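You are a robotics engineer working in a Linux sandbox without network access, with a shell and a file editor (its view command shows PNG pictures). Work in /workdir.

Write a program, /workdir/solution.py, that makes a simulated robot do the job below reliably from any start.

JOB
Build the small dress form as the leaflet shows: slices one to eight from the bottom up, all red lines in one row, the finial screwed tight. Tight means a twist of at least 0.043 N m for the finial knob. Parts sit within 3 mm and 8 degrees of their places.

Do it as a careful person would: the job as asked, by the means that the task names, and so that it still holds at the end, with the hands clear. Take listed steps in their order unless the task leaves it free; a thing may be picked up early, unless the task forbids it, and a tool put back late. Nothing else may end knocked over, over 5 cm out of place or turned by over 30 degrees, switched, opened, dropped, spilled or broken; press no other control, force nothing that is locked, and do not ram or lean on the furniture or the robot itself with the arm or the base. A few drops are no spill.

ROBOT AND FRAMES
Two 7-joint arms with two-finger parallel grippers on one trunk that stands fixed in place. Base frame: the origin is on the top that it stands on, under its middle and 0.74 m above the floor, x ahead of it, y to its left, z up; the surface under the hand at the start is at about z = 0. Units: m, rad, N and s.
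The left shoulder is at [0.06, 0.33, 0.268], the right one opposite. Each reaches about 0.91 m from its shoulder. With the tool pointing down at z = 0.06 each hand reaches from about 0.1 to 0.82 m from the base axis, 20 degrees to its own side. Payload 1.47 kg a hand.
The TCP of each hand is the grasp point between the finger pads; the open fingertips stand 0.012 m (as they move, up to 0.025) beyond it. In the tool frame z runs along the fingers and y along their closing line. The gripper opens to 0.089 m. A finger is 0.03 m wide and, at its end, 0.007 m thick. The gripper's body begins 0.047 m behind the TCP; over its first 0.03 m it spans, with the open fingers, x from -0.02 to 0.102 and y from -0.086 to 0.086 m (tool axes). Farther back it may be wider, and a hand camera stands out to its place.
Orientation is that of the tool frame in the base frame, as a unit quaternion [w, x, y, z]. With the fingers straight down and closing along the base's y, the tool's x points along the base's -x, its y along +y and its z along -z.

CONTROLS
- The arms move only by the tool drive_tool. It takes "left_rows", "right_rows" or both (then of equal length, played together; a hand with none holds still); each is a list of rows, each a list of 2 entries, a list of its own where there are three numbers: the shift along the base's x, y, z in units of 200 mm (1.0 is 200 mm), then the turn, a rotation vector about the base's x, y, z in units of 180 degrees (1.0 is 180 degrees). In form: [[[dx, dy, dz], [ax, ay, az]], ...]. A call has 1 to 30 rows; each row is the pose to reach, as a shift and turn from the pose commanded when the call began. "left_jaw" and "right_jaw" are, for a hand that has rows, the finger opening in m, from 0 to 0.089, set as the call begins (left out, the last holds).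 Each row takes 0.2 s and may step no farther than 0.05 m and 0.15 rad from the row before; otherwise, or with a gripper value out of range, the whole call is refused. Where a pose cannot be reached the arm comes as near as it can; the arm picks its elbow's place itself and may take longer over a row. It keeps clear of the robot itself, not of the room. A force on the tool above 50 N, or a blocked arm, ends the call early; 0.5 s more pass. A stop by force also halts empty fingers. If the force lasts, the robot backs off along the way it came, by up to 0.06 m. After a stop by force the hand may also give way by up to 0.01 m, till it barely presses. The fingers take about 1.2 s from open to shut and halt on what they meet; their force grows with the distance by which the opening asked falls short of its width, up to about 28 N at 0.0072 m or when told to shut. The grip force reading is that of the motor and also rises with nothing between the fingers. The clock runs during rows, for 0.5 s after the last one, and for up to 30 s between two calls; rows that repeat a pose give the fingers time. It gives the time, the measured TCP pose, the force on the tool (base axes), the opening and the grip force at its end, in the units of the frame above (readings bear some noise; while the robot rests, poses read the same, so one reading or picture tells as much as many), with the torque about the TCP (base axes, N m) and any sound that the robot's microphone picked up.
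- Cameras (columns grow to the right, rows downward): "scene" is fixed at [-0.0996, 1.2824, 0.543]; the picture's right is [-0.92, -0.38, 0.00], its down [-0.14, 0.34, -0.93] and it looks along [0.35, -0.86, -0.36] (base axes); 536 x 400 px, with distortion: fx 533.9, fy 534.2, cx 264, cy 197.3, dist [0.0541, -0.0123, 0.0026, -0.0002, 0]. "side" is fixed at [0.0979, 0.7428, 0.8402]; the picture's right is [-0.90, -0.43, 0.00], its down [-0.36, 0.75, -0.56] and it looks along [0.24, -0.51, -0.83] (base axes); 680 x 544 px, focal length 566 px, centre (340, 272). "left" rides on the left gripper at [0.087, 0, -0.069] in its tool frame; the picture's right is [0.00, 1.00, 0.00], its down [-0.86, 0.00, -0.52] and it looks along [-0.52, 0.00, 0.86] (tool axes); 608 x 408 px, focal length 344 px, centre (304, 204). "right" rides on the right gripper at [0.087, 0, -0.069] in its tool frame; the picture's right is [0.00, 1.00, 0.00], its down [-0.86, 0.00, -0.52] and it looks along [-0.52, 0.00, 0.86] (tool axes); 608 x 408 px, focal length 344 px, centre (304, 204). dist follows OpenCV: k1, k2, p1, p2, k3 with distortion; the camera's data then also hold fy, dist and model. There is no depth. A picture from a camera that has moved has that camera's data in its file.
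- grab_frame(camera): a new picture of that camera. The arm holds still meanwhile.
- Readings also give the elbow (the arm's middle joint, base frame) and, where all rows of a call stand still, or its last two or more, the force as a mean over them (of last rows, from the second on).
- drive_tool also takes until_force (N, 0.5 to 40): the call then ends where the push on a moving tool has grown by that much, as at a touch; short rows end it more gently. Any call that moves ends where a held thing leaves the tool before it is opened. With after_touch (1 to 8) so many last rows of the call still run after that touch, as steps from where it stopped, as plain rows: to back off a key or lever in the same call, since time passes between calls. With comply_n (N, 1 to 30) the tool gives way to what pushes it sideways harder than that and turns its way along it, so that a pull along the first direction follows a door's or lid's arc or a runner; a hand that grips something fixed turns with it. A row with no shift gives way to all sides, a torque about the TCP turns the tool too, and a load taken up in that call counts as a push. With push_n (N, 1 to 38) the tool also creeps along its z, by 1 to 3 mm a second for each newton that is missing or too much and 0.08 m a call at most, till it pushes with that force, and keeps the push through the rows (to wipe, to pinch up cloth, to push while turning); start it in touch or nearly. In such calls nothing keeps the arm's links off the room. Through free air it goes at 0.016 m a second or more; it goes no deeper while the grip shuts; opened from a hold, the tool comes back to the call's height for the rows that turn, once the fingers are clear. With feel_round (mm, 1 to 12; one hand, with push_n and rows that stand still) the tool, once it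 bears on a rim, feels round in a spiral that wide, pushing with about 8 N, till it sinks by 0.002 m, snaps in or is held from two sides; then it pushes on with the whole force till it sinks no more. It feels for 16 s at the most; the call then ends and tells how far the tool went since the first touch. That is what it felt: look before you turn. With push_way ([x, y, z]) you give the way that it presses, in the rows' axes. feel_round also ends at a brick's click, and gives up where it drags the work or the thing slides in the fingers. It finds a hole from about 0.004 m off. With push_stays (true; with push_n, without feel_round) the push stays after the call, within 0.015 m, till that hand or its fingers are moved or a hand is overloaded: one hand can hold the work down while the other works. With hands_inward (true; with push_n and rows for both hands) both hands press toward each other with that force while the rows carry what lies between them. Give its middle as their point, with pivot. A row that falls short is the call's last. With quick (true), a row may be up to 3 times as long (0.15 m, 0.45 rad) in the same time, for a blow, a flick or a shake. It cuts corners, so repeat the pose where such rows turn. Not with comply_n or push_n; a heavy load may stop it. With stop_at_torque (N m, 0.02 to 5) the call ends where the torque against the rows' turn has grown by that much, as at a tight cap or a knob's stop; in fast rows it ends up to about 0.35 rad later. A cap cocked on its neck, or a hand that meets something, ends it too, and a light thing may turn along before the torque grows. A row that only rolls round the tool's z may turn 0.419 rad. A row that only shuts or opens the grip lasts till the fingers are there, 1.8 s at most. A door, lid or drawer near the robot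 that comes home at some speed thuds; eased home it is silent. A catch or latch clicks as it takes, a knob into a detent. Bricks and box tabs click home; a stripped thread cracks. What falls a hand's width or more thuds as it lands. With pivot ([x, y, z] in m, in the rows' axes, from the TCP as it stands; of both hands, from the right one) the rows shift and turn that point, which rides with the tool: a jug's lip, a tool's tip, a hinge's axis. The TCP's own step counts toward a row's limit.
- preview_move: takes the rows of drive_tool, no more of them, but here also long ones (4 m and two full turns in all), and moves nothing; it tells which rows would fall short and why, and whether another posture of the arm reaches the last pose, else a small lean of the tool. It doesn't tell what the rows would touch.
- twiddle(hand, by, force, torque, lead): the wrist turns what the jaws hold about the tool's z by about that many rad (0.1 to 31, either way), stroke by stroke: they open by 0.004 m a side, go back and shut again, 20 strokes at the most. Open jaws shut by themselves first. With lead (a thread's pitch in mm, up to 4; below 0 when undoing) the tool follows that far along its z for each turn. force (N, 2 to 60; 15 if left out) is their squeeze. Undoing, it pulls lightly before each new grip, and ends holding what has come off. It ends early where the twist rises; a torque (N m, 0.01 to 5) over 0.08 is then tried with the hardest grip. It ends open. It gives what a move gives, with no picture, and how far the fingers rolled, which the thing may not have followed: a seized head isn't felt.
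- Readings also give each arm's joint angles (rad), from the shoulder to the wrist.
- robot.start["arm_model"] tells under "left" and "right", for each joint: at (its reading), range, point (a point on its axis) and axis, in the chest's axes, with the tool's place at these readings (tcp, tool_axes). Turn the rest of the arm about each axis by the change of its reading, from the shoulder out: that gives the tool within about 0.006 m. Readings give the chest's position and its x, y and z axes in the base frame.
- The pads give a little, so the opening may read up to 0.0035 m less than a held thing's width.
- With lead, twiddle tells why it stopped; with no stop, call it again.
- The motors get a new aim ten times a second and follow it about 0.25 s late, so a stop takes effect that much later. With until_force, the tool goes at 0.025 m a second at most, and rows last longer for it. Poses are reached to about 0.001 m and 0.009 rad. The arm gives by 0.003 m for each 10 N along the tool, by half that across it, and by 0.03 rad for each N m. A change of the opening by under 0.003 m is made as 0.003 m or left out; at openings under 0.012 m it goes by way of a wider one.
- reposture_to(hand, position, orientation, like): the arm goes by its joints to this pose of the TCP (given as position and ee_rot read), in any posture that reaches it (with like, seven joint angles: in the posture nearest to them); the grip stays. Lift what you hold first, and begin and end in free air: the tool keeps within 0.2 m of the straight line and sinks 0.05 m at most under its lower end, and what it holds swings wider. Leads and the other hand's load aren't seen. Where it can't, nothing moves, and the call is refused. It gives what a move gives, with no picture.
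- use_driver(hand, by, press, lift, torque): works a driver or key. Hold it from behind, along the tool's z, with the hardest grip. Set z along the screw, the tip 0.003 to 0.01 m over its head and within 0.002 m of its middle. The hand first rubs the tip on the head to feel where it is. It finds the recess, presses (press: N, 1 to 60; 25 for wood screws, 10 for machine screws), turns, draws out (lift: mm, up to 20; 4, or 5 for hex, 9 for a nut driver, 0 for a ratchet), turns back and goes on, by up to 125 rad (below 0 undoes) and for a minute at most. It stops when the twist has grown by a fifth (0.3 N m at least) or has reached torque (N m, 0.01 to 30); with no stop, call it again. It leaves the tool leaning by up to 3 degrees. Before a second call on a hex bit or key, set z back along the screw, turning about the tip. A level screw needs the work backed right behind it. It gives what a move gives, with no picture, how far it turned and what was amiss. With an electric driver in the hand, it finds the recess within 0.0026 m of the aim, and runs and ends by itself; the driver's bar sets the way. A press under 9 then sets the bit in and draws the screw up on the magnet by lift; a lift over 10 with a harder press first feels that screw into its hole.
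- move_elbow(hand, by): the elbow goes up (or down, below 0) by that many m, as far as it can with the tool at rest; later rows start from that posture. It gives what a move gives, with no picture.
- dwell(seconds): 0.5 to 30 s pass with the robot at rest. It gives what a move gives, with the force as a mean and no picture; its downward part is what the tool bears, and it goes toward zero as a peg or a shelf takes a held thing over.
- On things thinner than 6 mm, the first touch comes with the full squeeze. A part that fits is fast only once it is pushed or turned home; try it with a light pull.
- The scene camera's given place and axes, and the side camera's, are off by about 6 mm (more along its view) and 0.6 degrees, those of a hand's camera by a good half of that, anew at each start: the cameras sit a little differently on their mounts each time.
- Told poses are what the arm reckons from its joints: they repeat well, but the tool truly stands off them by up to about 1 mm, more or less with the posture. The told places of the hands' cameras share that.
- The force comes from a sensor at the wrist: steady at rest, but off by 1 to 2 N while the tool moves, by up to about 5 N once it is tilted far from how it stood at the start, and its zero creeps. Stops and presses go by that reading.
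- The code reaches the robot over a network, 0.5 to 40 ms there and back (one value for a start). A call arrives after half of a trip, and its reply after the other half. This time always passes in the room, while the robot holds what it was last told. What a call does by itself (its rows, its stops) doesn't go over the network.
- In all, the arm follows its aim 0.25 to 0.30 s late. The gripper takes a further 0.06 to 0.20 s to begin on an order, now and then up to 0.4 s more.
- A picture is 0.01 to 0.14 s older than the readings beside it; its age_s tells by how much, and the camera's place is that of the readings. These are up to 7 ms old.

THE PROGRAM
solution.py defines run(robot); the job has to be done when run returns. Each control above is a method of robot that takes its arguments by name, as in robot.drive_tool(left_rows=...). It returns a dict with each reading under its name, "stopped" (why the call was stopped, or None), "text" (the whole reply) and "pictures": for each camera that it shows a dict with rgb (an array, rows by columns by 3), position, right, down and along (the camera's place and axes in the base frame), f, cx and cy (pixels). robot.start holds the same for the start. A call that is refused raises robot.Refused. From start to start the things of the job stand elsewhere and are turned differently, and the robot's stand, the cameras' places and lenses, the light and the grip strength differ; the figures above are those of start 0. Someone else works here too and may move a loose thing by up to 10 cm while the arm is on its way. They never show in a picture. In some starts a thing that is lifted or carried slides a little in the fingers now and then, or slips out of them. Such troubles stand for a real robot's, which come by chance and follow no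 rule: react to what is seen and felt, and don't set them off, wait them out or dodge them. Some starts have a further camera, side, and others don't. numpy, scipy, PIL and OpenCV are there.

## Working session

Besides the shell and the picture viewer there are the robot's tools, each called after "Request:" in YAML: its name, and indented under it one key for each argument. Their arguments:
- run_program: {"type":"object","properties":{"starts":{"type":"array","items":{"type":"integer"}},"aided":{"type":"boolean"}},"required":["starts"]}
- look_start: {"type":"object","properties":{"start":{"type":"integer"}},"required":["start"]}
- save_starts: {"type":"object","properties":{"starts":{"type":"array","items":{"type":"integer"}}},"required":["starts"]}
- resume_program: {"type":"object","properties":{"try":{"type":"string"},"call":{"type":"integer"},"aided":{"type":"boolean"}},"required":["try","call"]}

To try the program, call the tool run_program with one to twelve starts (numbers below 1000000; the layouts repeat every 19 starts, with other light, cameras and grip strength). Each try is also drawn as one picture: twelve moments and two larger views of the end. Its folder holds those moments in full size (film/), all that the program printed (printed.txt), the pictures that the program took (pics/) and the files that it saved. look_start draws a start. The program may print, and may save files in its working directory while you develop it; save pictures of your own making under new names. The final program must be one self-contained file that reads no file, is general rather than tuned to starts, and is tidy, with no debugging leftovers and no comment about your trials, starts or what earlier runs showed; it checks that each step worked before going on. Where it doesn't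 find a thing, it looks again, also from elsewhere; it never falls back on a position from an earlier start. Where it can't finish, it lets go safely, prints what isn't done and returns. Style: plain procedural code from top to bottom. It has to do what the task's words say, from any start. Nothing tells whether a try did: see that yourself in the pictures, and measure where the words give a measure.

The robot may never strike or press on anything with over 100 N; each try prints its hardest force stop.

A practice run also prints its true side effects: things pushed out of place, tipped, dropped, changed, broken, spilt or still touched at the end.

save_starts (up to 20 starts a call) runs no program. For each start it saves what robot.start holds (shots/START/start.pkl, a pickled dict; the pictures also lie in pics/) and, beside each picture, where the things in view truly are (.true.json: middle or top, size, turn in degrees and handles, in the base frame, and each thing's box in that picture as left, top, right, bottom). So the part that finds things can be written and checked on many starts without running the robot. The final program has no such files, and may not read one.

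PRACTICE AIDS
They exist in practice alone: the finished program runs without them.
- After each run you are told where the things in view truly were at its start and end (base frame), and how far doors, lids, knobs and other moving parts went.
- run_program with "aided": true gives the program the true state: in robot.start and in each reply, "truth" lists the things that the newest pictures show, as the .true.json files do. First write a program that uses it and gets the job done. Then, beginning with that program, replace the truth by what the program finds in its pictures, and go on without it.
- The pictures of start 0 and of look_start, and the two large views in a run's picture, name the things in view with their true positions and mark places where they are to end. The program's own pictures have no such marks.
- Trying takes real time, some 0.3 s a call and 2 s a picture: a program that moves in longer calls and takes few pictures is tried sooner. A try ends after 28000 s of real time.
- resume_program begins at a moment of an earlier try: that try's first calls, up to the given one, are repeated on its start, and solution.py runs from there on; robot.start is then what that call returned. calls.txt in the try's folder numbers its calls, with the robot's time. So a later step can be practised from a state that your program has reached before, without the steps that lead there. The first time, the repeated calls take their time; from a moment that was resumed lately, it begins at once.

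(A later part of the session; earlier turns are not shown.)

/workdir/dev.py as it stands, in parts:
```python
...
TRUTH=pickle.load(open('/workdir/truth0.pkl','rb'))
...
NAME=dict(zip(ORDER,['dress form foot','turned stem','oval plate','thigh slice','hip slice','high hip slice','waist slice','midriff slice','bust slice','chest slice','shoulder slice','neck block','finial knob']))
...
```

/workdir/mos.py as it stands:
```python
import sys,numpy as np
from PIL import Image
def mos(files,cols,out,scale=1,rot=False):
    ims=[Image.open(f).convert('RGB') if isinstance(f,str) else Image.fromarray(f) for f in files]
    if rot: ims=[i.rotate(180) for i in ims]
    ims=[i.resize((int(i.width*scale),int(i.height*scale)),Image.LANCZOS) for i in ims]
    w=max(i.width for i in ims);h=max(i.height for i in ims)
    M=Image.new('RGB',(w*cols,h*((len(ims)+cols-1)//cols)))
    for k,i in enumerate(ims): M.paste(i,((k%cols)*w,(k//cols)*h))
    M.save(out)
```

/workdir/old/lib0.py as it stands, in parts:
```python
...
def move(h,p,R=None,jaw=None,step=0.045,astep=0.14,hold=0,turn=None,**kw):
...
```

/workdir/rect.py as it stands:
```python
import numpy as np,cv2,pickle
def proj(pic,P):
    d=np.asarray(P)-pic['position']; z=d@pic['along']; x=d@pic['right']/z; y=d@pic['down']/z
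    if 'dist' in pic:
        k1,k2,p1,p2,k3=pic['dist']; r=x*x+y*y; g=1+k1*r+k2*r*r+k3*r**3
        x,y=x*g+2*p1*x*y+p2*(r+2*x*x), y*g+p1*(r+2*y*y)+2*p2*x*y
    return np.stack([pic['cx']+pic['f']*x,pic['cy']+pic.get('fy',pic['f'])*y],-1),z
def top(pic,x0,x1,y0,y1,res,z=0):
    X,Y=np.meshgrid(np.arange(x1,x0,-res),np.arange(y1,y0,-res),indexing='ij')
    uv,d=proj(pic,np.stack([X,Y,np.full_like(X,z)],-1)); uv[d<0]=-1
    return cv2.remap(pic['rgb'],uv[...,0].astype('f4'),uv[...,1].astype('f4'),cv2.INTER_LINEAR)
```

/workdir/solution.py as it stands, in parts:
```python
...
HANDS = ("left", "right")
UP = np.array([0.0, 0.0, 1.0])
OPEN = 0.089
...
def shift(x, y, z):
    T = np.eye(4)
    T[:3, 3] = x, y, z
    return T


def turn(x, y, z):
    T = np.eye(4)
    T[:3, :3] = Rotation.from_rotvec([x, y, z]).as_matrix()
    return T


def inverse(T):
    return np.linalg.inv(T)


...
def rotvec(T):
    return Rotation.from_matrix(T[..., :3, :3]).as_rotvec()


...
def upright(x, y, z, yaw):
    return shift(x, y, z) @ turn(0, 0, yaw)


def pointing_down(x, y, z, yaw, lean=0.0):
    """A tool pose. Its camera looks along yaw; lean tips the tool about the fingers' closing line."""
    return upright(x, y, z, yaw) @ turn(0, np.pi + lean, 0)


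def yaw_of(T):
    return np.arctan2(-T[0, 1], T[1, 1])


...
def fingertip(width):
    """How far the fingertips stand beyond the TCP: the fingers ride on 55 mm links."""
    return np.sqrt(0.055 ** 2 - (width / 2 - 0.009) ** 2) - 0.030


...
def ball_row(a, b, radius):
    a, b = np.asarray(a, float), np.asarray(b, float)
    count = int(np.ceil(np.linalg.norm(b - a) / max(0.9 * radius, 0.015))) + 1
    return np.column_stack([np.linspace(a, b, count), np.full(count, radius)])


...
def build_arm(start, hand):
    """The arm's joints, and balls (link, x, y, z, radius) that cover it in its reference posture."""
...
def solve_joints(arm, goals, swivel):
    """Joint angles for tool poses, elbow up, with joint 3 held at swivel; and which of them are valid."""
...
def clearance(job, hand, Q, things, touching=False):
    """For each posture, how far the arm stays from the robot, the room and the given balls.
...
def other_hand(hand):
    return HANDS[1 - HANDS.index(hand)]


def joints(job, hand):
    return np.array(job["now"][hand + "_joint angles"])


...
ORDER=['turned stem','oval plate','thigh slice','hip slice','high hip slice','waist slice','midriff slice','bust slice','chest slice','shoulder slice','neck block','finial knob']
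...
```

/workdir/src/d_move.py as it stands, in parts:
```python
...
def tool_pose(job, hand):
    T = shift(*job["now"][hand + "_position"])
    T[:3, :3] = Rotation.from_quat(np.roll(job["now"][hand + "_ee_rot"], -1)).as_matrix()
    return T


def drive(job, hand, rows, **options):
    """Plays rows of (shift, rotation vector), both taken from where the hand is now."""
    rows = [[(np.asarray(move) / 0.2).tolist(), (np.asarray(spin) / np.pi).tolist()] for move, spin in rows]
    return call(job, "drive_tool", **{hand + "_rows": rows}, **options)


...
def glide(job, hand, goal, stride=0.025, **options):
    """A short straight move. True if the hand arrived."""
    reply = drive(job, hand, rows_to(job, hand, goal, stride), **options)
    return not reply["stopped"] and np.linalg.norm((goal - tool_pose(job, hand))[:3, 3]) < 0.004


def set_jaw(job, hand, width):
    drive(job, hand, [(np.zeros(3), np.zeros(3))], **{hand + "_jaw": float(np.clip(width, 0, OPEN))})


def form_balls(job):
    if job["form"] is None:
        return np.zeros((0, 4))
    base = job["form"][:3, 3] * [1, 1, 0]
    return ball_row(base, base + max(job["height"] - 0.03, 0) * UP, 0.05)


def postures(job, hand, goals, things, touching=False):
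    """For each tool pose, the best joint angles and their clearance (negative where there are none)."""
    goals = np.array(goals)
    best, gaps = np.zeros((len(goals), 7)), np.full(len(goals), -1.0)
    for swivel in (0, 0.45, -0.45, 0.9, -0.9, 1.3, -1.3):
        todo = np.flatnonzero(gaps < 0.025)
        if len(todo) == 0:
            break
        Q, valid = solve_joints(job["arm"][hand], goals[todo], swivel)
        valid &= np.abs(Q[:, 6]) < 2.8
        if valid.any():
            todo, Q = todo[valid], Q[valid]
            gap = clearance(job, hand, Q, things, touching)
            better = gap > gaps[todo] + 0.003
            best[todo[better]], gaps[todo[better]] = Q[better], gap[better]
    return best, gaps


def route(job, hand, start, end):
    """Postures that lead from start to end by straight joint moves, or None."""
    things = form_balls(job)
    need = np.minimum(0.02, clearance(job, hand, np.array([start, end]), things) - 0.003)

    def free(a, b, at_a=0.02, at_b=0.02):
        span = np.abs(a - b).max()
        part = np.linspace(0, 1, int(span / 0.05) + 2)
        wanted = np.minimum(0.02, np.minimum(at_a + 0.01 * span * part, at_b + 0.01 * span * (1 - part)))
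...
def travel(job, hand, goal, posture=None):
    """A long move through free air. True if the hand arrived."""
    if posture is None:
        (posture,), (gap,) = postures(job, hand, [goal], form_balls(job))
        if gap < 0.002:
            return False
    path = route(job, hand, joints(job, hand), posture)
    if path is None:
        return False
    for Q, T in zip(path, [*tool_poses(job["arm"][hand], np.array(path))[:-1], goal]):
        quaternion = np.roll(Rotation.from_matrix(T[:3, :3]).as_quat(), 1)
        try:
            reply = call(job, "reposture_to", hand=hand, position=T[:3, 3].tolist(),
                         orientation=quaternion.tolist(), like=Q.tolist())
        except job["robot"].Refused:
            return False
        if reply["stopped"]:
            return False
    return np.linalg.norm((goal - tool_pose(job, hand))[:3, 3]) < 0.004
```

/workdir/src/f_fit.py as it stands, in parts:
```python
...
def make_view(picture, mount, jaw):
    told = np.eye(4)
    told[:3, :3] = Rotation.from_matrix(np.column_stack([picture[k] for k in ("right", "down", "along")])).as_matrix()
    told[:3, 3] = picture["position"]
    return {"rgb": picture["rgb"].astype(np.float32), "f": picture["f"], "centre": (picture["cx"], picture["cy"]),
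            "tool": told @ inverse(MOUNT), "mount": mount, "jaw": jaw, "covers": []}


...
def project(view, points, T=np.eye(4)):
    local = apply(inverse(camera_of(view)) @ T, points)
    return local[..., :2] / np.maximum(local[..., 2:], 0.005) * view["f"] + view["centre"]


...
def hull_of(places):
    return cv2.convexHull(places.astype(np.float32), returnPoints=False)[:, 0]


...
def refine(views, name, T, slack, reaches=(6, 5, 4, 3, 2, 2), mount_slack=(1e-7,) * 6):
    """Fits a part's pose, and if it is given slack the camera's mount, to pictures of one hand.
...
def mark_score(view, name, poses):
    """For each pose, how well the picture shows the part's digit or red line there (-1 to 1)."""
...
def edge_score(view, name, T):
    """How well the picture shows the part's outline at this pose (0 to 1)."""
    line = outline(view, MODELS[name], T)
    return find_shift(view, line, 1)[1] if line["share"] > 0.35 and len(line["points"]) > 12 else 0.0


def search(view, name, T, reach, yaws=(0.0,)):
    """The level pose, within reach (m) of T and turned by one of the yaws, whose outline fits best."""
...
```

```bash
cd /workdir; python - <<'EOF'
s=open('src/d_move.py').read()
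a=s.index('def postures('); b=s.index('def route(')
s=s[:a]+'''def postures(job, hand, strokes, touching=False):
    """For each stroke (a few tool poses in a line), the best joint angles at its start and its clearance.

    The clearance is negative where the arm can't make the stroke.
    """
    strokes = np.array(strokes)
    count, length = strokes.shape[:2]
    best, gaps = np.zeros((count, 7)), np.full(count, -1.0)
    for swivel in (0, 0.45, -0.45, 0.9, -0.9, 1.3, -1.3):
        todo = np.flatnonzero(gaps < 0.02)
        if len(todo) == 0:
            break
        Q, valid = solve_joints(job["arm"][hand], strokes[todo].reshape(-1, 4, 4), swivel)
        Q = Q.reshape(-1, length, 7)
        valid = valid.reshape(-1, length).all(1) & (np.abs(Q[..., 6]).max(1) < 2.75) & (np.ptp(Q, axis=1).max(1) < 1.5)
        if valid.any():
            todo, Q = todo[valid], Q[valid]
            things = np.zeros((0, 4)) if touching == "form" else form_balls(job)
            gap = clearance(job, hand, Q.reshape(-1, 7), things, bool(touching)).reshape(-1, length).min(1)
            better = gap > gaps[todo] + 0.003
            best[todo[better]], gaps[todo[better]] = Q[better, 0], gap[better]
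    return best, gaps


'''+s[b:]
s=s.replace("postures(job, hand, [goal], form_balls(job))","postures(job, hand, [[goal]])")
s=s.replace('''    T = shift(*job["now"][hand + "_position"])
    T[:3, :3] = Rotation.from_quat(np.roll(job["now"][hand + "_ee_rot"], -1)).as_matrix()
    return T
''','''    T = shift(*job["now"][hand + "_position"])
    T[:3, :3] = Rotation.from_quat(np.roll(job["now"][hand + "_ee_rot"], -1)).as_matrix()
    return T


def jaw_of(job, hand):
    return job["now"][hand + "_grip_width"]
''')
s=s.replace('''    return ball_row(base, base + max(job["height"] - 0.03, 0) * UP, 0.05)''','''    return ball_row(base, base + max(SEATS[job["top"]] - 0.005, 0) * UP, 0.05)''')
s+='''

def park(job, hand):
    """Takes the arm out of the other's way."""
    side = 1 if hand == "left" else -1
    for x, y, z in ((0.36, 0.42, 0.3), (0.3, 0.36, 0.33), (0.4, 0.32, 0.36)):
        goal = pointing_down(x, job["form"][1, 3] + side * y, z, np.pi)
        if np.linalg.norm((goal - tool_pose(job, hand))[:3, 3]) < 0.01 or travel(job, hand, goal):
            return True
    return False


def look(job, hand):
    picture = call(job, "grab_frame", camera=hand)["pictures"][hand]
    return make_view(picture, job["mount"][hand], jaw_of(job, hand))
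'''
open('src/d_move.py','w').write(s)
EOF
cat > src/z_dbg.py <<'EOF'

import pickle, time
LOG=[]
STD=('time','left_','right_','chest','left joints','right joints')
LONG=dict(zip(ORDER,['dress form foot','turned stem','oval plate','thigh slice','hip slice','high hip slice','waist slice','midriff slice','bust slice','chest slice','shoulder slice','neck block','finial knob']))
np.set_printoptions(suppress=True,linewidth=200)
def call(job, control, **arguments):
    try:
        reply = getattr(job["robot"], control)(**arguments)
    except job["robot"].Refused as e:
        print('   ! refused',control,str(e)[:300]); raise
    job["now"].update(reply)
    job['n']=job.get('n',0)+1
    ex=[l for l in reply['text'].split('\n') if not l.startswith(STD) and l!='taken']
    if (ex or reply['stopped']) and not (control=='preview_move' and 'short' not in reply['text']): print('   !',job['n'],'t%.0f'%job['now']['time'],control,reply['stopped'],'|'.join(ex)[:360])
    if control=='grab_frame':
        c=arguments['camera']; p=reply['pictures'][c]
        if not LOG: print('KEYS',list(reply))
        LOG.append({'n':job['n'],'tag':job.get('tag',''),'cam':c,'pic':p,'mount':job['mount'].get(c),'read':{k:v for k,v in job['now'].items() if k not in('pictures','arm_model','text')}})
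    return reply
def status(job,h,tag=''):
    r=job['now']; T=tool_pose(job,h)
    print(tag,h,'#%d t%.1f'%(job.get('n',0),r['time']),(T[:3,3]*1000).round(1),'yaw %.1f'%np.degrees(yaw_of(T)),'F',r[h+'_wrist_force'],'M',r[h+'_moment'],'w',r[h+'_grip_width'],r[h+'_gripper_force'])
def savelog():
    for l in LOG:
        if not isinstance(l['pic']['rgb'],bytes): l['pic']={**l['pic'],'rgb':cv2.imencode('.png',l['pic']['rgb'])[1].tobytes()}
    pickle.dump(LOG,open('log.pkl','wb'))
def dif(A,B):
    E=inverse(A)@B; return np.r_[E[:3,3]*1000,np.degrees(rotvec(E))].round(1)
def true_pose(t,name):
    b=MODELS[name]['body']; return upright(t['centre'][0],t['centre'][1],t['foot_top_z'][0],np.radians(t['yaw']))@shift(0,-(b[:,1].max()+b[:,1].min())/2,0)
def truth_now(job,name):
    for t in job['now'].get('truth',[]):
        if t['name']==LONG[name]: return true_pose(t,name)
def note(*fits):
    LOG[-1].setdefault('fits',[]).extend(fits)
def aided_job(robot):
    T={t['name']:t for t in robot.start['truth']}; fc=T['dress form foot']['centre']
    job={'robot':robot,'arm':{h:build_arm(robot.start,h) for h in HANDS},'now':dict(robot.start),'form':true_pose(T['dress form foot'],'foot'),'top':'foot','mount':{h:MOUNT for h in HANDS},
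         'parts':{n:true_pose(T[LONG[n]],n) for n in ORDER[1:] if LONG[n] in T},'trays':[upright(*t['centre'][:2],0,np.radians(t['yaw'])) for n,t in T.items() if 'tray' in n],
         'room':{'leaflet':T['dress form leaflet']['centre'][0]-0.105,'right wall':fc[1]-0.70,'left end':fc[1]+0.45}}
    return job
EOF
cat > ex6.py <<'EOF'

def calibrate(job, hand):
    x,y,_=job['form'][:3,3]
    strokes=[[pointing_down(x,y,0.01,yaw,lean)@shift(0,0,-d)] for yaw,lean,d in [(0.9,0,0.08),(1.7,0,0.2),(2.5,0,0.07),(np.pi,0.4,0.1),(-2.5,0,0.2),(-1.7,0,0.08),(-0.9,0,0.16),(0,0,0.1),(np.pi,0,0.12)]]
    Q,gaps=postures(job,hand,strokes,True); views=[]
    job['tag']='foot'
    for i in np.argsort(Q[:,6]*(1 if joints(job,hand)[6]<0 else -1)):
        if gaps[i]>0.012 and travel(job,hand,strokes[i][0],Q[i]): views.append(look(job,hand))
    T,M=refine(views,'foot',job['form'],[.01,.01,.0005,.002,.002,.1],(25,10,9,9,7,6,5,4,3,2,2),[.005]*3+[.01]*3)
    print('calib',hand,len(views),dif(job['form'],T),dif(MOUNT,M))
    job['mount'][hand]=M; job['form']=upright(T[0,3],T[1,3],0,yaw_of(T))

def span(name):
    y=MODELS[name]['body'][:,1]; return np.ptp(y),(y.max()+y.min())/2

def grip_on(name,yaw,tip=0.003):
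    w,c=span(name); return pointing_down(0,c,tip+fingertip(w),yaw)

def locate(views,name,T,reach):
    p=MODELS[name]['period']; v=views[-1]
    T=search(v,name,T,reach,np.radians([-16,-8,0,8,16]) if p else [0])
    T=search(v,name,T,0.003,np.radians([-6,-3,0,3,6]) if p else [0])
    return refine(views,name,T,[.003,.003,.003,.002,.002,.1 if p else 1e-5])[0]

def score(v,name,T):
    return 'edge %.2f mark %.2f'%(edge_score(v,name,T),mark_score(v,name,T[None])[0] if 'mark' in MODELS[name] else 0)

def seat(job,name): return job['form']@shift(0,0,SEATS[name])

def pick(job,name):
    T=job['parts'][name]; w,c=span(name); best=None
    hand='left' if T[1,3]>job['form'][1,3] else 'right'
    park(job,other_hand(hand))
    yaws=[0,np.pi] if MODELS[name]['period']>2 else np.arange(12)*np.pi/6
    grips=[grip_on(name,y,0.0045 if name=='finial' else 0.003) for y in yaws]
    Q,g=postures(job,hand,[[T@G@shift(0,0,-d) for d in(0.075,0)] for G in grips],True)
    Q2,g2=postures(job,hand,[[seat(job,name)@G@shift(-x,0,-d) for x,d in((0.045,0.05),(0,0))] for G in grips],'form')
    merit=np.minimum(np.minimum(g,g2),0.02)-0.001*np.abs(Q2[:,6]); i=merit.argmax(); G=grips[i]
    print('==',name,hand,'gaps',g[i].round(3),g2[i].round(3))
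    if merit[i]<-0.003: return None
    job['tag']=name
    set_jaw(job,hand,min(OPEN,w+0.016))
    if not travel(job,hand,T@G@shift(0,0,-0.075),Q[i]): print('no travel'); return None
    v=look(job,hand); tr=truth_now(job,name)
    if np.linalg.norm((tr-T)[:3,3])>0.004:
        print('MOVED',dif(T,tr)); job['parts'][name]=tr; return pick(job,name)
    T=locate([v],name,T,0.01); note((name,T)); print(' look1',dif(tr,T),score(v,name,T))
    glide(job,hand,upright(*T[:3,3],yaw_of(T))@G@shift(0,0,-0.04),0.012)
    v2=look(job,hand); tr=truth_now(job,name); T=locate([v,v2],name,T,0.003); note((name,T)); print(' look2',dif(tr,T),score(v2,name,T))
    T=upright(T[0,3],T[1,3],0.006*(T[2,3]>0.003),yaw_of(T))
    glide(job,hand,T@G,0.005,until_force=8); status(job,hand,' down'); print('   err',dif(T@G,tool_pose(job,hand)))
    set_jaw(job,hand,0); status(job,hand,' shut')
    held=inverse(tool_pose(job,hand))@T
    glide(job,hand,shift(0,0,0.06)@tool_pose(job,hand),0.015)
    return hand,held

def lower(job,hand,goal,force=6,beyond=0.002,step=0.001):
    here=tool_pose(job,hand); move=(goal-here)[:3,3]; spin=rotvec(goal@inverse(here)); n=int(min(30,np.ceil((beyond-move[2])/step)))
    rows=[([*(move[:2]*min(1,k/3)),(move[2]-beyond)*k/n],spin*min(1,k/3)) for k in range(1,n+1)]
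    drive(job,hand,rows,until_force=force)
    return (tool_pose(job,hand)-goal)[2,3]

def aim(job,hand,name,held):
    v=look(job,hand); p=MODELS[name]['period']; T0=v['tool']@held
    T,_=refine([v],name,T0,[.004,.004,.002,.03,.06,.1 if p else 1e-5] if p>2 else [.004,.004,.002,.04,.04,.1 if p else 1e-5],(12,6,5,4,3,2,2)); tr=truth_now(job,name)
    print(' held',dif(T0,T),score(v,name,T),'truth',dif(tr,T) if tr is not None else None)
    pl=project(v,MODELS[name]['vertices'],T); v['covers']=[pl[hull_of(pl)]]
    top=job['top']; B=locate([v],top,seat(job,top),0.006); tr=truth_now(job,top)
    print(' top ',dif(seat(job,top),B),score(v,top,B),'truth',dif(tr,B) if tr is not None else None); note((name,T),(top,B))
    yaw=yaw_of(B) if MODELS[top]['period']>2 else yaw_of(job['form'])
    return inverse(v['tool'])@T,upright(B[0,3],B[1,3],SEATS[name],yaw)

def place(job,hand,name,held):
    S=seat(job,name)@inverse(held)
    if not travel(job,hand,shift(0,0,0.05)@S@shift(-0.045,0,0)): print('no travel to form'); status(job,hand); look(job,hand); print(truth_now(job,name)); return False
    held,S=aim(job,hand,name,held)
    if not MODELS[name]['period']: S=upright(*S[:3,3],yaw_of(tool_pose(job,hand)@held))
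    goal=S@inverse(held)
    glide(job,hand,shift(0,0,0.024)@goal,0.015); glide(job,hand,shift(0,0,0.013)@goal,0.006)
    d=lower(job,hand,goal); status(job,hand,' lowered %.1f'%(d*1000)); print('   err',dif(goal,tool_pose(job,hand)))
    if name=='neck block':
        sgn=-np.sign(joints(job,hand)[6])*-job['arm'][hand]['axis'][0,2]
        for k in range(1,10):
            if d<0.002: break
            glide(job,hand,shift(0,0,0.0105)@goal,0.006)
            goal=S@turn(0,0,sgn*k*np.radians(10))@inverse(held)
            glide(job,hand,shift(0,0,0.0105)@goal,0.006)
            d=lower(job,hand,goal,5); status(job,hand,' neck %d %.1f'%(k,d*1000))
    if name=='finial':
        look(job,hand); print(job['now']['truth'])
        for k in range(3):
            r=call(job,'twiddle',hand=hand,by=20,force=15,torque=0.06,lead=1.0); status(job,hand,' twiddle'); look(job,hand); print([ (t['name'],t['centre'],t['yaw']) for t in job['now']['truth'] if t['name'] in LONG.values()])
    call(job,'dwell',seconds=0.5); status(job,hand,' rest')
    set_jaw(job,hand,min(OPEN,span(name)[0]+0.014))
    glide(job,hand,shift(0,0,0.06)@tool_pose(job,hand),0.015)
    v=look(job,hand); B=locate([v],name,seat(job,name),0.005); tr=truth_now(job,name); note((name,B))
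    print(' placed',dif(seat(job,name),B),score(v,name,B),'truth',dif(seat(job,name),tr))
    job['top']=name
    return d<0.003

def run(robot):
    job=aided_job(robot)
    try:
        park(job,'left'); park(job,'right')
        for h in HANDS: calibrate(job,h); park(job,h)
        for name in ORDER[1:]:
            r=pick(job,name)
            if r is None or not place(job,r[0],name,r[1]): break
        park(job,'left'); park(job,'right')
    finally: savelog()
EOF
cat src/[a-f]_*.py src/z_dbg.py ex6.py > solution.py; python -c "
from dev import *
for s in range(19):
    print(s,[n for n in ORDER if NAME[n] not in {t for t in TRUTH[s]}], [ (n,round(float(min(np.hypot(TRUTH[s][NAME[n]]['centre'][0]-0.06,TRUTH[s][NAME[n]]['centre'][1]-y) for y in (.33,-.33))),2)) for n in ORDER if NAME[n] in TRUTH[s] and min(np.hypot(TRUTH[s][NAME[n]]['centre'][0]-0.06,TRUTH[s][NAME[n]]['centre'][1]-y) for y in (.33,-.33))<0.21])
"
```

```text
0 [] [('plate', 0.16), ('slice 6', 0.2), ('slice 8', 0.13)]
1 [] [('slice 6', 0.17)]
2 [] [('slice 6', 0.16)]
3 [] [('plate', 0.16), ('slice 6', 0.13)]
4 [] [('slice 6', 0.18)]
5 [] [('slice 8', 0.12)]
6 [] [('plate', 0.16), ('slice 6', 0.12)]
7 [] [('stem', 0.19), ('plate', 0.19), ('slice 3', 0.12), ('slice 6', 0.12), ('slice 8', 0.16), ('finial', 0.17)]
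8 [] []
9 [] [('plate', 0.12), ('slice 4', 0.2), ('slice 6', 0.16)]
10 [] [('slice 6', 0.13), ('finial', 0.18)]
11 [] [('slice 6', 0.14)]
12 [] []
13 [] [('slice 6', 0.13)]
14 [] [('stem', 0.17), ('plate', 0.19), ('slice 6', 0.13), ('slice 8', 0.15), ('finial', 0.17)]
15 [] [('slice 5', 0.2), ('slice 8', 0.14)]
16 [] [('slice 6', 0.15)]
17 [] [('plate', 0.16), ('slice 6', 0.14)]
18 [] [('slice 6', 0.14)]
```

Request:
run_program:
  starts: [8]
  aided: true

```text
start 8: the program ran to its end; ended at 120 s after 93 calls; force stops 0; side effects: none; picture: runs/007_start8/film.png
truly, at the start (base frame, m): dress form foot middle [0.364, -0.036, 0.015], turned -110.0 degrees; turned stem middle [0.16, -0.137, 0.018], turned -117.0 degrees; oval plate middle [0.271, 0.122, 0.016], turned -88.0 degrees; thigh slice middle [0.359, -0.203, 0.019], turned -86.0 degrees; hip slice middle [0.439, 0.253, 0.019], turned -95.0 degrees; high hip slice middle [0.444, -0.327, 0.019], turned -81.0 degrees; waist slice middle [0.356, 0.126, 0.019], turned -91.0 degrees; midriff slice middle [0.354, -0.327, 0.019], turned -84.0 degrees; bust slice middle [0.26, 0.247, 0.019], turned -97.0 degrees; chest slice middle [0.457, -0.182, 0.019], turned 95.0 degrees; shoulder slice middle [0.35, 0.25, 0.019], turned -80.0 degrees; neck block middle [0.466, 0.156, 0.018], turned 28.0 degrees; finial knob middle [0.462, -0.41, 0.011], turned 10.0 degrees; stem tray middle [0.357, -0.265, 0.005], turned -90.0 degrees; slice tray middle [0.354, 0.188, 0.005], turned -88.0 degrees; dress form leaflet middle [0.63, -0.044, 0.133], turned -89.0 degrees
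truly, at the end (base frame, m): dress form foot middle [0.364, -0.036, 0.015], turned -110.0 degrees; turned stem middle [0.363, -0.035, 0.036], turned -110.0 degrees; oval plate middle [0.364, -0.035, 0.056], turned -110.0 degrees; thigh slice middle [0.365, -0.036, 0.071], turned -110.0 degrees; hip slice middle [0.439, 0.253, 0.019], turned -95.0 degrees; high hip slice middle [0.444, -0.327, 0.019], turned -81.0 degrees; waist slice middle [0.356, 0.126, 0.019], turned -91.0 degrees; midriff slice middle [0.354, -0.327, 0.019], turned -84.0 degrees; bust slice middle [0.26, 0.247, 0.019], turned -97.0 degrees; chest slice middle [0.457, -0.182, 0.019], turned 95.0 degrees; shoulder slice middle [0.35, 0.25, 0.019], turned -80.0 degrees; neck block middle [0.466, 0.156, 0.018], turned 28.0 degrees; finial knob middle [0.462, -0.41, 0.011], turned 10.0 degrees; yellow t-shirt middle [0.341, 0.507, 0.032], its own corners (two of the hem, then the upper outer ends) [[0.337, 0.586, 0.001], [0.345, 0.514, 0.001], [0.243, 0.458, 0.001], [0.418, 0.562, 0.001]], the middle of its top edge [0.318, 0.423, 0.005], 20% lying open; stem tray middle [0.357, -0.265, 0.005], turned -90.0 degrees; slice tray middle [0.354, 0.188, 0.005], turned -88.0 degrees
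.0275 27.9
   err [-0.1 -0.4  0.  -0.3 -0.3 -0. ]
 rest right #53 t68.5 [363.6 -34.6  46.5] yaw -139.6 F [-0.4, 0.3, 0.6] M [-0.05, -0.02, 0.0] w 0.0275 28.2
 placed [-0.7 -0.5  0.7 -0.  -0.  -0.4] edge 0.53 mark 0.00 truth [-0.2 -0.5  0.   0.   0.   0.4]
== plate left gaps 0.032 0.032
 look1 [ 0.2 -0.   0.4  0.   0.   0.1] edge 0.64 mark 0.99
 look2 [0.2 0.  0.4 0.  0.  0. ] edge 0.65 mark 0.97
 down left #63 t80.0 [271.3 122.3  31.2] yaw 91.9 F [0.3, -0.3, -0.1] M [0.04, 0.04, 0.0] w 0.0678 0.1
   err [-0.4 -0.3  0.1  0.   0.   0.1]
 shut left #64 t81.9 [271.3 122.4  31.4] yaw 91.9 F [0.2, -0.2, 0.0] M [0.03, 0.03, 0.0] w 0.0518 27.8
 held [ 0.   0.4  0.8 -0.   0.1 -0.2] edge 0.66 mark 0.93 truth [ 0.7 -0.4  0.8  0.   0.1 -0.4]
 top  [ 0.2 -0.9  0.1 -0.   0.   0.8] edge 0.56 mark 0.00 truth [ 0.4 -0.4  0.1 -0.   0.   0.4]
 lowered 0.9 left #70 t90.7 [363.9 -35.6  71.5] yaw 69.4 F [1.1, 0.7, 3.8] M [0.04, 0.01, 0.02] w 0.0518 27.9
   err [ 0.5 -0.6 -0.8 -0.1  0.1  0.4]
 rest left #71 t91.7 [363.8 -35.7  71.5] yaw 69.4 F [0.8, 0.9, 3.7] M [0.04, -0.04, 0.0] w 0.0518 27.8
 placed [ 0.9 -0.7  0.4 -0.  -0.  -0.2] edge 0.66 mark 0.98 truth [ 0.4 -0.2  0.   0.   0.   0.4]
== slice 1 right gaps 0.031 0.113
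 look1 [-0.7 -0.   0.2 -0.   0.  -0.3] edge 0.71 mark 0.92
 look2 [-0.7 -0.2  0.1 -0.   0.1 -0.3] edge 0.71 mark 0.89
 down right #81 t103.6 [ 359.5 -202.6   30.7] yaw -86.4 F [0.0, 0.4, -0.1] M [-0.05, 0.0, 0.0] w 0.0723 0.1
   err [-0.3  0.8 -0.1  0.1  0.2  0.2]
 shut right #82 t105.4 [ 359.4 -202.5   30.9] yaw -86.4 F [-0.5, 0.6, 0.3] M [-0.1, -0.05, 0.01] w 0.0557 27.3
 held [-0.   0.5  0.   0.2  0.1 -0.1] edge 0.69 mark 0.79 truth [-0.3 -0.4 -0.  -0.1 -0.  -0.3]
 top  [-0.8 -0.3  0.9  0.   0.  -0.1] edge 0.73 mark 0.97 truth [-1.2 -0.1  0.9  0.   0.  -0.5]
   ! 88 t114 drive_tool stopped in row 11 (right hand): the force on the tool changed by as much as was asked; the commanded pose now lies on the row's line, as far along as the tool got stopped in row 11 (right hand): the force on the tool changed by as much as was asked; the commanded pose now lies on the row's line, as far along as the tool got
 lowered 6.7 right #88 t113.6 [366.  -35.   89.5] yaw -110.9 F [-0.6, 0.4, 1.2] M [-0.06, -0.03, 0.0] w 0.0557 26.8
   err [ 0.6  0.5 -6.7 -0.   0.1  0.4]
 rest right #89 t114.6 [366.1 -35.   89.5] yaw -110.9 F [-0.6, 0.3, 0.9] M [-0.04, -0.03, 0.0] w 0.0557 27.4
 placed [-0.9 -0.   0.3  0.   0.  -0.4] edge 0.67 mark 0.89 truth [ 0.  -0.1  0.   0.   0.   0.4]
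```

```bash
cd /workdir; head -30 runs/007_start8/printed.txt; ls -la --time-style=full-iso runs/007_start8 | head; ls -la --time-style=full-iso solution.py
```

```text
KEYS ['stopped', 'text', 'taken', 'truth', 'pictures']
calib left 8 [-0.2 -1.   0.1 -0.1 -0.  -0.5] [-0.4 -0.7 -3.3  0.  -0.2 -0.1]
calib right 9 [-0.1  0.2  0.3 -0.  -0.   0.1] [ 2.1  1.3 -0.8  0.   0.2  0.2]
== stem right gaps 0.018 0.076
 look1 [-0.2 -0.4 -0.4 -0.  -0.  -7. ] edge 0.58 mark 0.00
 look2 [-0.2 -0.3 -0.1  0.  -0.   0.1] edge 0.57 mark 0.00
 down right #45 t56.3 [ 160.7 -136.6   28.5] yaw -147.1 F [-0.2, 0.3, 0.1] M [-0.05, -0.04, 0.0] w 0.0435 0.1
   err [ 0.8  0.4 -0.7 -0.2 -0.2  0.2]
 shut right #46 t57.8 [ 160.6 -136.6   28.5] yaw -147.1 F [0.0, 0.4, 0.0] M [-0.07, -0.01, 0.0] w 0.0275 27.7
 held [-0.   0.3 -0.   0.   0.1 -0.9] edge 0.55 mark 0.00 truth [-0.1 -0.8  0.8 -0.3  0.2 -0.1]
 top  [-0.2 -0.   0.6 -0.  -0.  -0. ] edge 0.77 mark 0.99 truth [-0.6 -0.8  0.6 -0.  -0.  -0.4]
   ! 52 t68 drive_tool stopped in row 15 (right hand): the force on the tool changed by as much as was asked; the commanded pose now lies on the row's line, as far along as the tool got stopped in row 15 (right hand): the force on the tool changed by as much as was asked; the commanded pose now lies on the row's line, as far along as the tool got
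 lowered -0.0 right #52 t67.5 [363.6 -34.7  46.5] yaw -139.6 F [-0.2, 0.2, 0.5] M [-0.05, -0.02, 0.0] w 0.0275 27.9
   err [-0.1 -0.4  0.  -0.3 -0.3 -0. ]
 rest right #53 t68.5 [363.6 -34.6  46.5] yaw -139.6 F [-0.4, 0.3, 0.6] M [-0.05, -0.02, 0.0] w 0.0275 28.2
 placed [-0.7 -0.5  0.7 -0.  -0.  -0.4] edge 0.53 mark 0.00 truth [-0.2 -0.5  0.   0.   0.   0.4]
== plate left gaps 0.032 0.032
 look1 [ 0.2 -0.   0.4  0.   0.   0.1] edge 0.64 mark 0.99
 look2 [0.2 0.  0.4 0.  0.  0. ] edge 0.65 mark 0.97
 down left #63 t80.0 [271.3 122.3  31.2] yaw 91.9 F [0.3, -0.3, -0.1] M [0.04, 0.04, 0.0] w 0.0678 0.1
   err [-0.4 -0.3  0.1  0.   0.   0.1]
 shut left #64 t81.9 [271.3 122.4  31.4] yaw 91.9 F [0.2, -0.2, 0.0] M [0.03, 0.03, 0.0] w 0.0518 27.8
 held [ 0.   0.4  0.8 -0.   0.1 -0.2] edge 0.66 mark 0.93 truth [ 0.7 -0.4  0.8  0.   0.1 -0.4]
 top  [ 0.2 -0.9  0.1 -0.   0.   0.8] edge 0.56 mark 0.00 truth [ 0.4 -0.4  0.1 -0.   0.   0.4]
 lowered 0.9 left #70 t90.7 [363.9 -35.6  71.5] yaw 69.4 F [1.1, 0.7, 3.8] M [0.04, 0.01, 0.02] w 0.0518 27.9
   err [ 0.5 -0.6 -0.8 -0.1  0.1  0.4]
 rest left #71 t91.7 [363.8 -35.7  71.5] yaw 69.4 F [0.8, 0.9, 3.7] M [0.04, -0.04, 0.0] w 0.0518 27.8
 placed [ 0.9 -0.7  0.4 -0.  -0.  -0.2] edge 0.66 mark 0.98 truth [ 0.4 -0.2  0.   0.   0.   0.4]
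== slice 1 right gaps 0.031 0.113
 look1 [-0.7 -0.   0.2 -0.   0.  -0.3] edge 0.71 mark 0.92
total 11400
drwxr-xr-x 4 agent agent     4096 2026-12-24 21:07:42.693338016 +0000 .
drwxr-xr-x 9 agent agent     4096 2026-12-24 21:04:29.749329877 +0000 ..
-rw-r--r-- 1 agent agent     2004 1970-01-01 00:00:00.000000000 +0000 calls.txt
drwxr-xr-x 2 agent agent     4096 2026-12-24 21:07:42.649338014 +0000 film
-rw-r--r-- 1 agent agent  1452825 1970-01-01 00:00:00.000000000 +0000 film.png
-rw-r--r-- 1 agent agent 10148367 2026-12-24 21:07:31.979477232 +0000 log.pkl
drwxr-xr-x 2 agent agent     4096 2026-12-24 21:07:29.193187679 +0000 pics
-rw-r--r-- 1 agent agent     3764 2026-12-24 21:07:29.257337449 +0000 printed.txt
-rw-r--r-- 1 agent agent    42468 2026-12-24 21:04:29.755980426 +0000 solution.py
-rw-r--r-- 1 agent agent 42468 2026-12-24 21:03:12.425326616 +0000 solution.py
```

```bash
cd /workdir; sed -n 84,92p runs/007_start8/calls.txt; cat > ex7.py <<'EOF'

def lower(job,hand,goal,force=6,beyond=0.002,step=0.001):
    here=tool_pose(job,hand); move=(goal-here)[:3,3]; spin=rotvec(goal@inverse(here)); n=int(min(30,np.ceil((beyond-move[2])/step)))
    rows=[([*(move[:2]*min(1,k/3)),(move[2]-beyond)*k/n],spin*min(1,k/3)) for k in range(1,n+1)]
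    drive(job,hand,rows,until_force=force)
    return (tool_pose(job,hand)-goal)[2,3]
def run(robot):
    print(list(robot.start))
    job={'robot':robot,'now':dict(robot.start),'mount':{h:MOUNT for h in HANDS}}; h='right'
    status(job,h,'start')
    G=pointing_down(0.365,-0.036,0.0828,np.radians(-110.4))
    still=[(np.zeros(3),np.zeros(3))]
    for mode in ('comply','plain','feel'):
      for dx,dy,a in [(1.5,0,0),(0,-2,0),(-2,1.5,2)]:
        goal=shift(dx/1000,dy/1000,0)@G@turn(0,0,np.radians(a))
        glide(job,h,shift(0,0,0.018)@goal,0.006); glide(job,h,shift(0,0,0.012)@goal,0.006)
        d=lower(job,h,goal,4); status(job,h,'%s %s lowered %.1f'%(mode,(dx,dy,a),d*1000))
        if mode=='comply': drive(job,h,still*12,push_n=8,comply_n=1.5)
        if mode=='plain': drive(job,h,still*12,push_n=8)
        if mode=='feel': drive(job,h,still*3,push_n=8,feel_round=3)
        status(job,h,'   pushed %.1f'%((tool_pose(job,h)-goal)[2,3]*1000))
        glide(job,h,shift(0,0,0.014)@tool_pose(job,h),0.004)
      look(job,h); print([(t['name'],t['centre'],t['yaw']) for t in job['now']['truth'] if t['name'] in ('dress form foot','turned stem','oval plate','thigh slice')])
EOF
cat src/[a-f]_*.py src/z_dbg.py ex7.py > solution.py
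```

```text
84 108.4 s reposture_to
85 108.4 s grab_frame
86 109.8 s drive_tool
87 110.8 s drive_tool
88 113.6 s drive_tool
89 114.6 s dwell
90 115.7 s drive_tool
91 117.0 s drive_tool
92 117.0 s grab_frame
```

Request:
resume_program:
  try: "007_start8"
  call: 87
  aided: true

```text
start 8: the program ran to its end; ended at 211 s after 48 calls; force stops 0; side effects: form slice1 is still touched; picture: runs/008_start8/film.png
truly, at the start (base frame, m): dress form foot middle [0.364, -0.036, 0.015], turned -110.0 degrees; turned stem middle [0.16, -0.137, 0.018], turned -117.0 degrees; oval plate middle [0.271, 0.122, 0.016], turned -88.0 degrees; thigh slice middle [0.359, -0.203, 0.019], turned -86.0 degrees; hip slice middle [0.439, 0.253, 0.019], turned -95.0 degrees; high hip slice middle [0.444, -0.327, 0.019], turned -81.0 degrees; waist slice middle [0.356, 0.126, 0.019], turned -91.0 degrees; midriff slice middle [0.354, -0.327, 0.019], turned -84.0 degrees; bust slice middle [0.26, 0.247, 0.019], turned -97.0 degrees; chest slice middle [0.457, -0.182, 0.019], turned 95.0 degrees; shoulder slice middle [0.35, 0.25, 0.019], turned -80.0 degrees; neck block middle [0.466, 0.156, 0.018], turned 28.0 degrees; finial knob middle [0.462, -0.41, 0.011], turned 10.0 degrees; stem tray middle [0.357, -0.265, 0.005], turned -90.0 degrees; slice tray middle [0.354, 0.188, 0.005], turned -88.0 degrees; dress form leaflet middle [0.63, -0.044, 0.133], turned -89.0 degrees
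truly, at the end (base frame, m): dress form foot middle [0.364, -0.036, 0.015], turned -110.0 degrees; turned stem middle [0.364, -0.035, 0.036], turned -109.0 degrees; oval plate middle [0.364, -0.035, 0.056], turned -109.0 degrees; thigh slice middle [0.366, -0.034, 0.086], turned -108.0 degrees; hip slice middle [0.439, 0.253, 0.019], turned -95.0 degrees; high hip slice middle [0.444, -0.327, 0.019], turned -81.0 degrees; waist slice middle [0.356, 0.126, 0.019], turned -91.0 degrees; midriff slice middle [0.354, -0.327, 0.019], turned -84.0 degrees; bust slice middle [0.26, 0.247, 0.019], turned -97.0 degrees; chest slice middle [0.457, -0.182, 0.019], turned 95.0 degrees; shoulder slice middle [0.35, 0.25, 0.019], turned -80.0 degrees; neck block middle [0.466, 0.156, 0.018], turned 28.0 degrees; finial knob middle [0.462, -0.41, 0.011], turned 10.0 degrees; slice tray middle [0.354, 0.188, 0.005], turned -88.0 degrees; stem tray middle [0.357, -0.265, 0.005], turned -90.0 degrees; dress form leaflet middle [0.63, -0.044, 0.133], turned -89.0 degrees
ommanded pose now lies on the row's line, as far along as the tool got
feel (1.5, 0, 0) lowered -0.1 right #35 t164.5 [366.5 -35.4  82.7] yaw -110.4 F [-0.5, 0.6, 0.8] M [-0.03, 0.02, 0.01] w 0.0557 27.0
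   ! 36 t182 drive_tool None the right tool went since the first touch: [0.0, -0.0005, -0.004]
   pushed -4.0 right #36 t181.7 [366.4 -35.7  78.8] yaw -111.8 F [-1.9, 2.6, 6.6] M [0.02, 0.07, -0.01] w 0.055 26.8
   ! 40 t188 drive_tool stopped in row 12 (right hand): the force on the tool changed by as much as was asked; the commanded pose now lies on the row's line, as far along as the tool got stopped in row 12 (right hand): the force on the tool changed by as much as was asked; the commanded pose now lies on the row's line, as far along as the tool got
feel (0, -2, 0) lowered 3.8 right #40 t188.0 [365.4 -37.8  86.6] yaw -110.4 F [-0.3, 0.7, 1.2] M [-0.09, -0.03, 0.01] w 0.055 27.2
   ! 41 t197 drive_tool stopped in row 3 (right hand): it sank and bears again, or is held from two sides; the commanded pose is now the measured one the right tool went since the first touch: [-0.0013, 0.0023, -0.0087]|stopped in row 3 (right hand): it sank and bears again, or is held from two sides; the commanded pose is now the measured one
   pushed -4.9 right #41 t197.0 [364.4 -35.5  77.9] yaw -110.4 F [0.4, 0.5, 0.6] M [-0.08, -0.01, 0.0] w 0.055 27.0
   ! 45 t203 drive_tool stopped in row 13 (right hand): the force on the tool changed by as much as was asked; the commanded pose now lies on the row's line, as far along as the tool got stopped in row 13 (right hand): the force on the tool changed by as much as was asked; the commanded pose now lies on the row's line, as far along as the tool got
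feel (-2, 1.5, 2) lowered 3.1 right #45 t203.1 [363.6 -34.   85.9] yaw -112.6 F [0.1, 0.6, 0.9] M [-0.07, 0.03, 0.0] w 0.055 26.5
   ! 46 t210 drive_tool stopped in row 3 (right hand): it sank and bears again, or is held from two sides; the commanded pose is now the measured one the right tool went since the first touch: [0.0019, -0.0006, -0.0076]|stopped in row 3 (right hand): it sank and bears again, or is held from two sides; the commanded pose is now the measured one
   pushed -4.9 right #46 t209.6 [365.8 -34.4  77.9] yaw -112.4 F [0.5, 0.5, 0.6] M [-0.08, 0.05, 0.0] w 0.055 26.0
[('dress form foot', [0.364, -0.036, 0.015], -110.0), ('turned stem', [0.364, -0.035, 0.036], -109.0), ('oval plate', [0.364, -0.035, 0.056], -109.0), ('thigh slice', [0.366, -0.034, 0.086], -108.0)]
```

```bash
cd /workdir; cut -c1-200 runs/008_start8/printed.txt | grep -v "force on the tool changed"
```

```text
['stopped', 'text', 'time', 'left_position', 'left_ee_rot', 'left_wrist_force', 'left_moment', 'left_grip_width', 'left_gripper_force', 'left_joint angles', 'left_elbow', 'right_position', 'right_ee_r
start right #0 t110.8 [365.4 -35.6  96. ] yaw -110.4 F [0.0, 0.3, 0.1] M [-0.05, 0.0, 0.01] w 0.0557 27.1
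comply (1.5, 0, 0) lowered 7.8 right #3 t114.3 [367.3 -35.2  90.6] yaw -110.4 F [0.0, 0.1, 0.9] M [-0.02, 0.02, 0.0] w 0.0557 26.5
   pushed 7.7 right #4 t117.2 [368.  -34.4  90.5] yaw -110.4 F [-0.8, -0.2, 7.7] M [-0.02, 0.05, 0.0] w 0.0557 27.0
comply (0, -2, 0) lowered 7.8 right #8 t122.2 [365.7 -37.7  90.6] yaw -110.4 F [-0.6, 0.0, 1.2] M [0.01, -0.05, 0.0] w 0.0557 27.0
   pushed 7.7 right #9 t125.1 [366.2 -37.3  90.5] yaw -110.4 F [-1.3, -0.9, 7.5] M [-0.03, -0.03, 0.0] w 0.0557 27.2
comply (-2, 1.5, 2) lowered 7.8 right #13 t130.1 [363.3 -33.9  90.6] yaw -112.4 F [-0.1, 0.5, 0.5] M [-0.02, 0.01, 0.0] w 0.0557 26.9
   pushed 7.7 right #14 t133.1 [364.4 -33.1  90.5] yaw -112.4 F [-0.8, 0.3, 7.5] M [-0.13, 0.0, 0.0] w 0.0557 27.7
KEYS ['stopped', 'text', 'taken', 'truth', 'pictures']
[('dress form foot', [0.364, -0.036, 0.015], -110.0), ('turned stem', [0.363, -0.036, 0.036], -110.0), ('oval plate', [0.364, -0.036, 0.056], -110.0), ('thigh slice', [0.363, -0.035, 0.089], -112.0)]
plain (1.5, 0, 0) lowered 7.8 right #19 t138.0 [367.7 -35.4  90.6] yaw -110.1 F [-0.2, 0.7, 0.9] M [-0.08, -0.01, 0.01] w 0.0557 27.4
   pushed 7.6 right #20 t140.9 [368.  -34.9  90.4] yaw -110.5 F [-1.0, 0.1, 7.4] M [-0.04, 0.01, 0.01] w 0.0557 26.7
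plain (0, -2, 0) lowered -0.4 right #24 t147.1 [365.3 -36.9  82.4] yaw -110.5 F [0.2, 1.8, 1.3] M [0.01, -0.05, 0.0] w 0.0557 27.2
   pushed -0.7 right #25 t150.0 [365.4 -37.   82.1] yaw -110.4 F [-2.3, -0.8, 7.7] M [0.0, 0.09, 0.04] w 0.0557 26.9
plain (-2, 1.5, 2) lowered 7.8 right #29 t155.1 [363.  -34.3  90.6] yaw -112.3 F [-0.3, 0.5, 1.1] M [-0.08, -0.01, 0.01] w 0.0557 26.7
   pushed 7.2 right #30 t158.0 [364.4 -32.8  90. ] yaw -112.3 F [-0.8, 0.9, 7.2] M [-0.07, 0.04, 0.0] w 0.0557 27.0
[('dress form foot', [0.364, -0.036, 0.015], -110.0), ('turned stem', [0.364, -0.035, 0.036], -110.0), ('oval plate', [0.365, -0.036, 0.056], -110.0), ('thigh slice', [0.363, -0.034, 0.088], -112.0)]
feel (1.5, 0, 0) lowered -0.1 right #35 t164.5 [366.5 -35.4  82.7] yaw -110.4 F [-0.5, 0.6, 0.8] M [-0.03, 0.02, 0.01] w 0.0557 27.0
   ! 36 t182 drive_tool None the right tool went since the first touch: [0.0, -0.0005, -0.004]
   pushed -4.0 right #36 t181.7 [366.4 -35.7  78.8] yaw -111.8 F [-1.9, 2.6, 6.6] M [0.02, 0.07, -0.01] w 0.055 26.8
feel (0, -2, 0) lowered 3.8 right #40 t188.0 [365.4 -37.8  86.6] yaw -110.4 F [-0.3, 0.7, 1.2] M [-0.09, -0.03, 0.01] w 0.055 27.2
   ! 41 t197 drive_tool stopped in row 3 (right hand): it sank and bears again, or is held from two sides; the commanded pose is now the measured one the right tool went since the first touch: [-0.001
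   pushed -4.9 right #41 t197.0 [364.4 -35.5  77.9] yaw -110.4 F [0.4, 0.5, 0.6] M [-0.08, -0.01, 0.0] w 0.055 27.0
feel (-2, 1.5, 2) lowered 3.1 right #45 t203.1 [363.6 -34.   85.9] yaw -112.6 F [0.1, 0.6, 0.9] M [-0.07, 0.03, 0.0] w 0.055 26.5
   ! 46 t210 drive_tool stopped in row 3 (right hand): it sank and bears again, or is held from two sides; the commanded pose is now the measured one the right tool went since the first touch: [0.0019
   pushed -4.9 right #46 t209.6 [365.8 -34.4  77.9] yaw -112.4 F [0.5, 0.5, 0.6] M [-0.08, 0.05, 0.0] w 0.055 26.0
[('dress form foot', [0.364, -0.036, 0.015], -110.0), ('turned stem', [0.364, -0.035, 0.036], -109.0), ('oval plate', [0.364, -0.035, 0.056], -109.0), ('thigh slice', [0.366, -0.034, 0.086], -108.0)]
```

```bash
cd /workdir; python - <<'EOF'
s=open('ex6.py').read()
s=s.replace('''    if name=='neck block':
        sgn''','''    if d>0.0025 and MODELS[name]['period']:
        drive(job,hand,[(np.zeros(3),np.zeros(3))]*3,push_n=8,feel_round=3); d=(tool_pose(job,hand)-goal)[2,3]; status(job,hand,' felt %.1f'%(d*1000))
    if name=='neck block':
        sgn''')
s=s.replace("d=lower(job,hand,goal);","d=lower(job,hand,goal,7,0.003);")
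open('ex6.py','w').write(s)
s=open('src/d_move.py').read()
s=s.replace('''    return make_view(picture, job["mount"][hand], jaw_of(job, hand))
''','''    view = make_view(picture, job["mount"][hand], jaw_of(job, hand))
    return view
''')
open('src/d_move.py','w').write(s)
s=open('src/z_dbg.py').read()
s=s.replace("if not LOG: print('KEYS',list(reply))","if c in HANDS: job.setdefault('lag',[]).append(dif(tool_pose(job,c),make_view(p,MOUNT,0)['tool']))")
s=s.replace("reply['stopped'],'|'.join(ex)[:360])","'|'.join(ex)[:360].replace('; the commanded pose now lies on the row\\'s line, as far along as the tool got',''))")
open('src/z_dbg.py','w').write(s)
EOF
sed -i 's/    finally: savelog()/    finally: savelog(); print(np.array(job["lag"])[::3])/' ex6.py
cat src/[a-f]_*.py src/z_dbg.py ex6.py > solution.py
```

```text
(no output)
```

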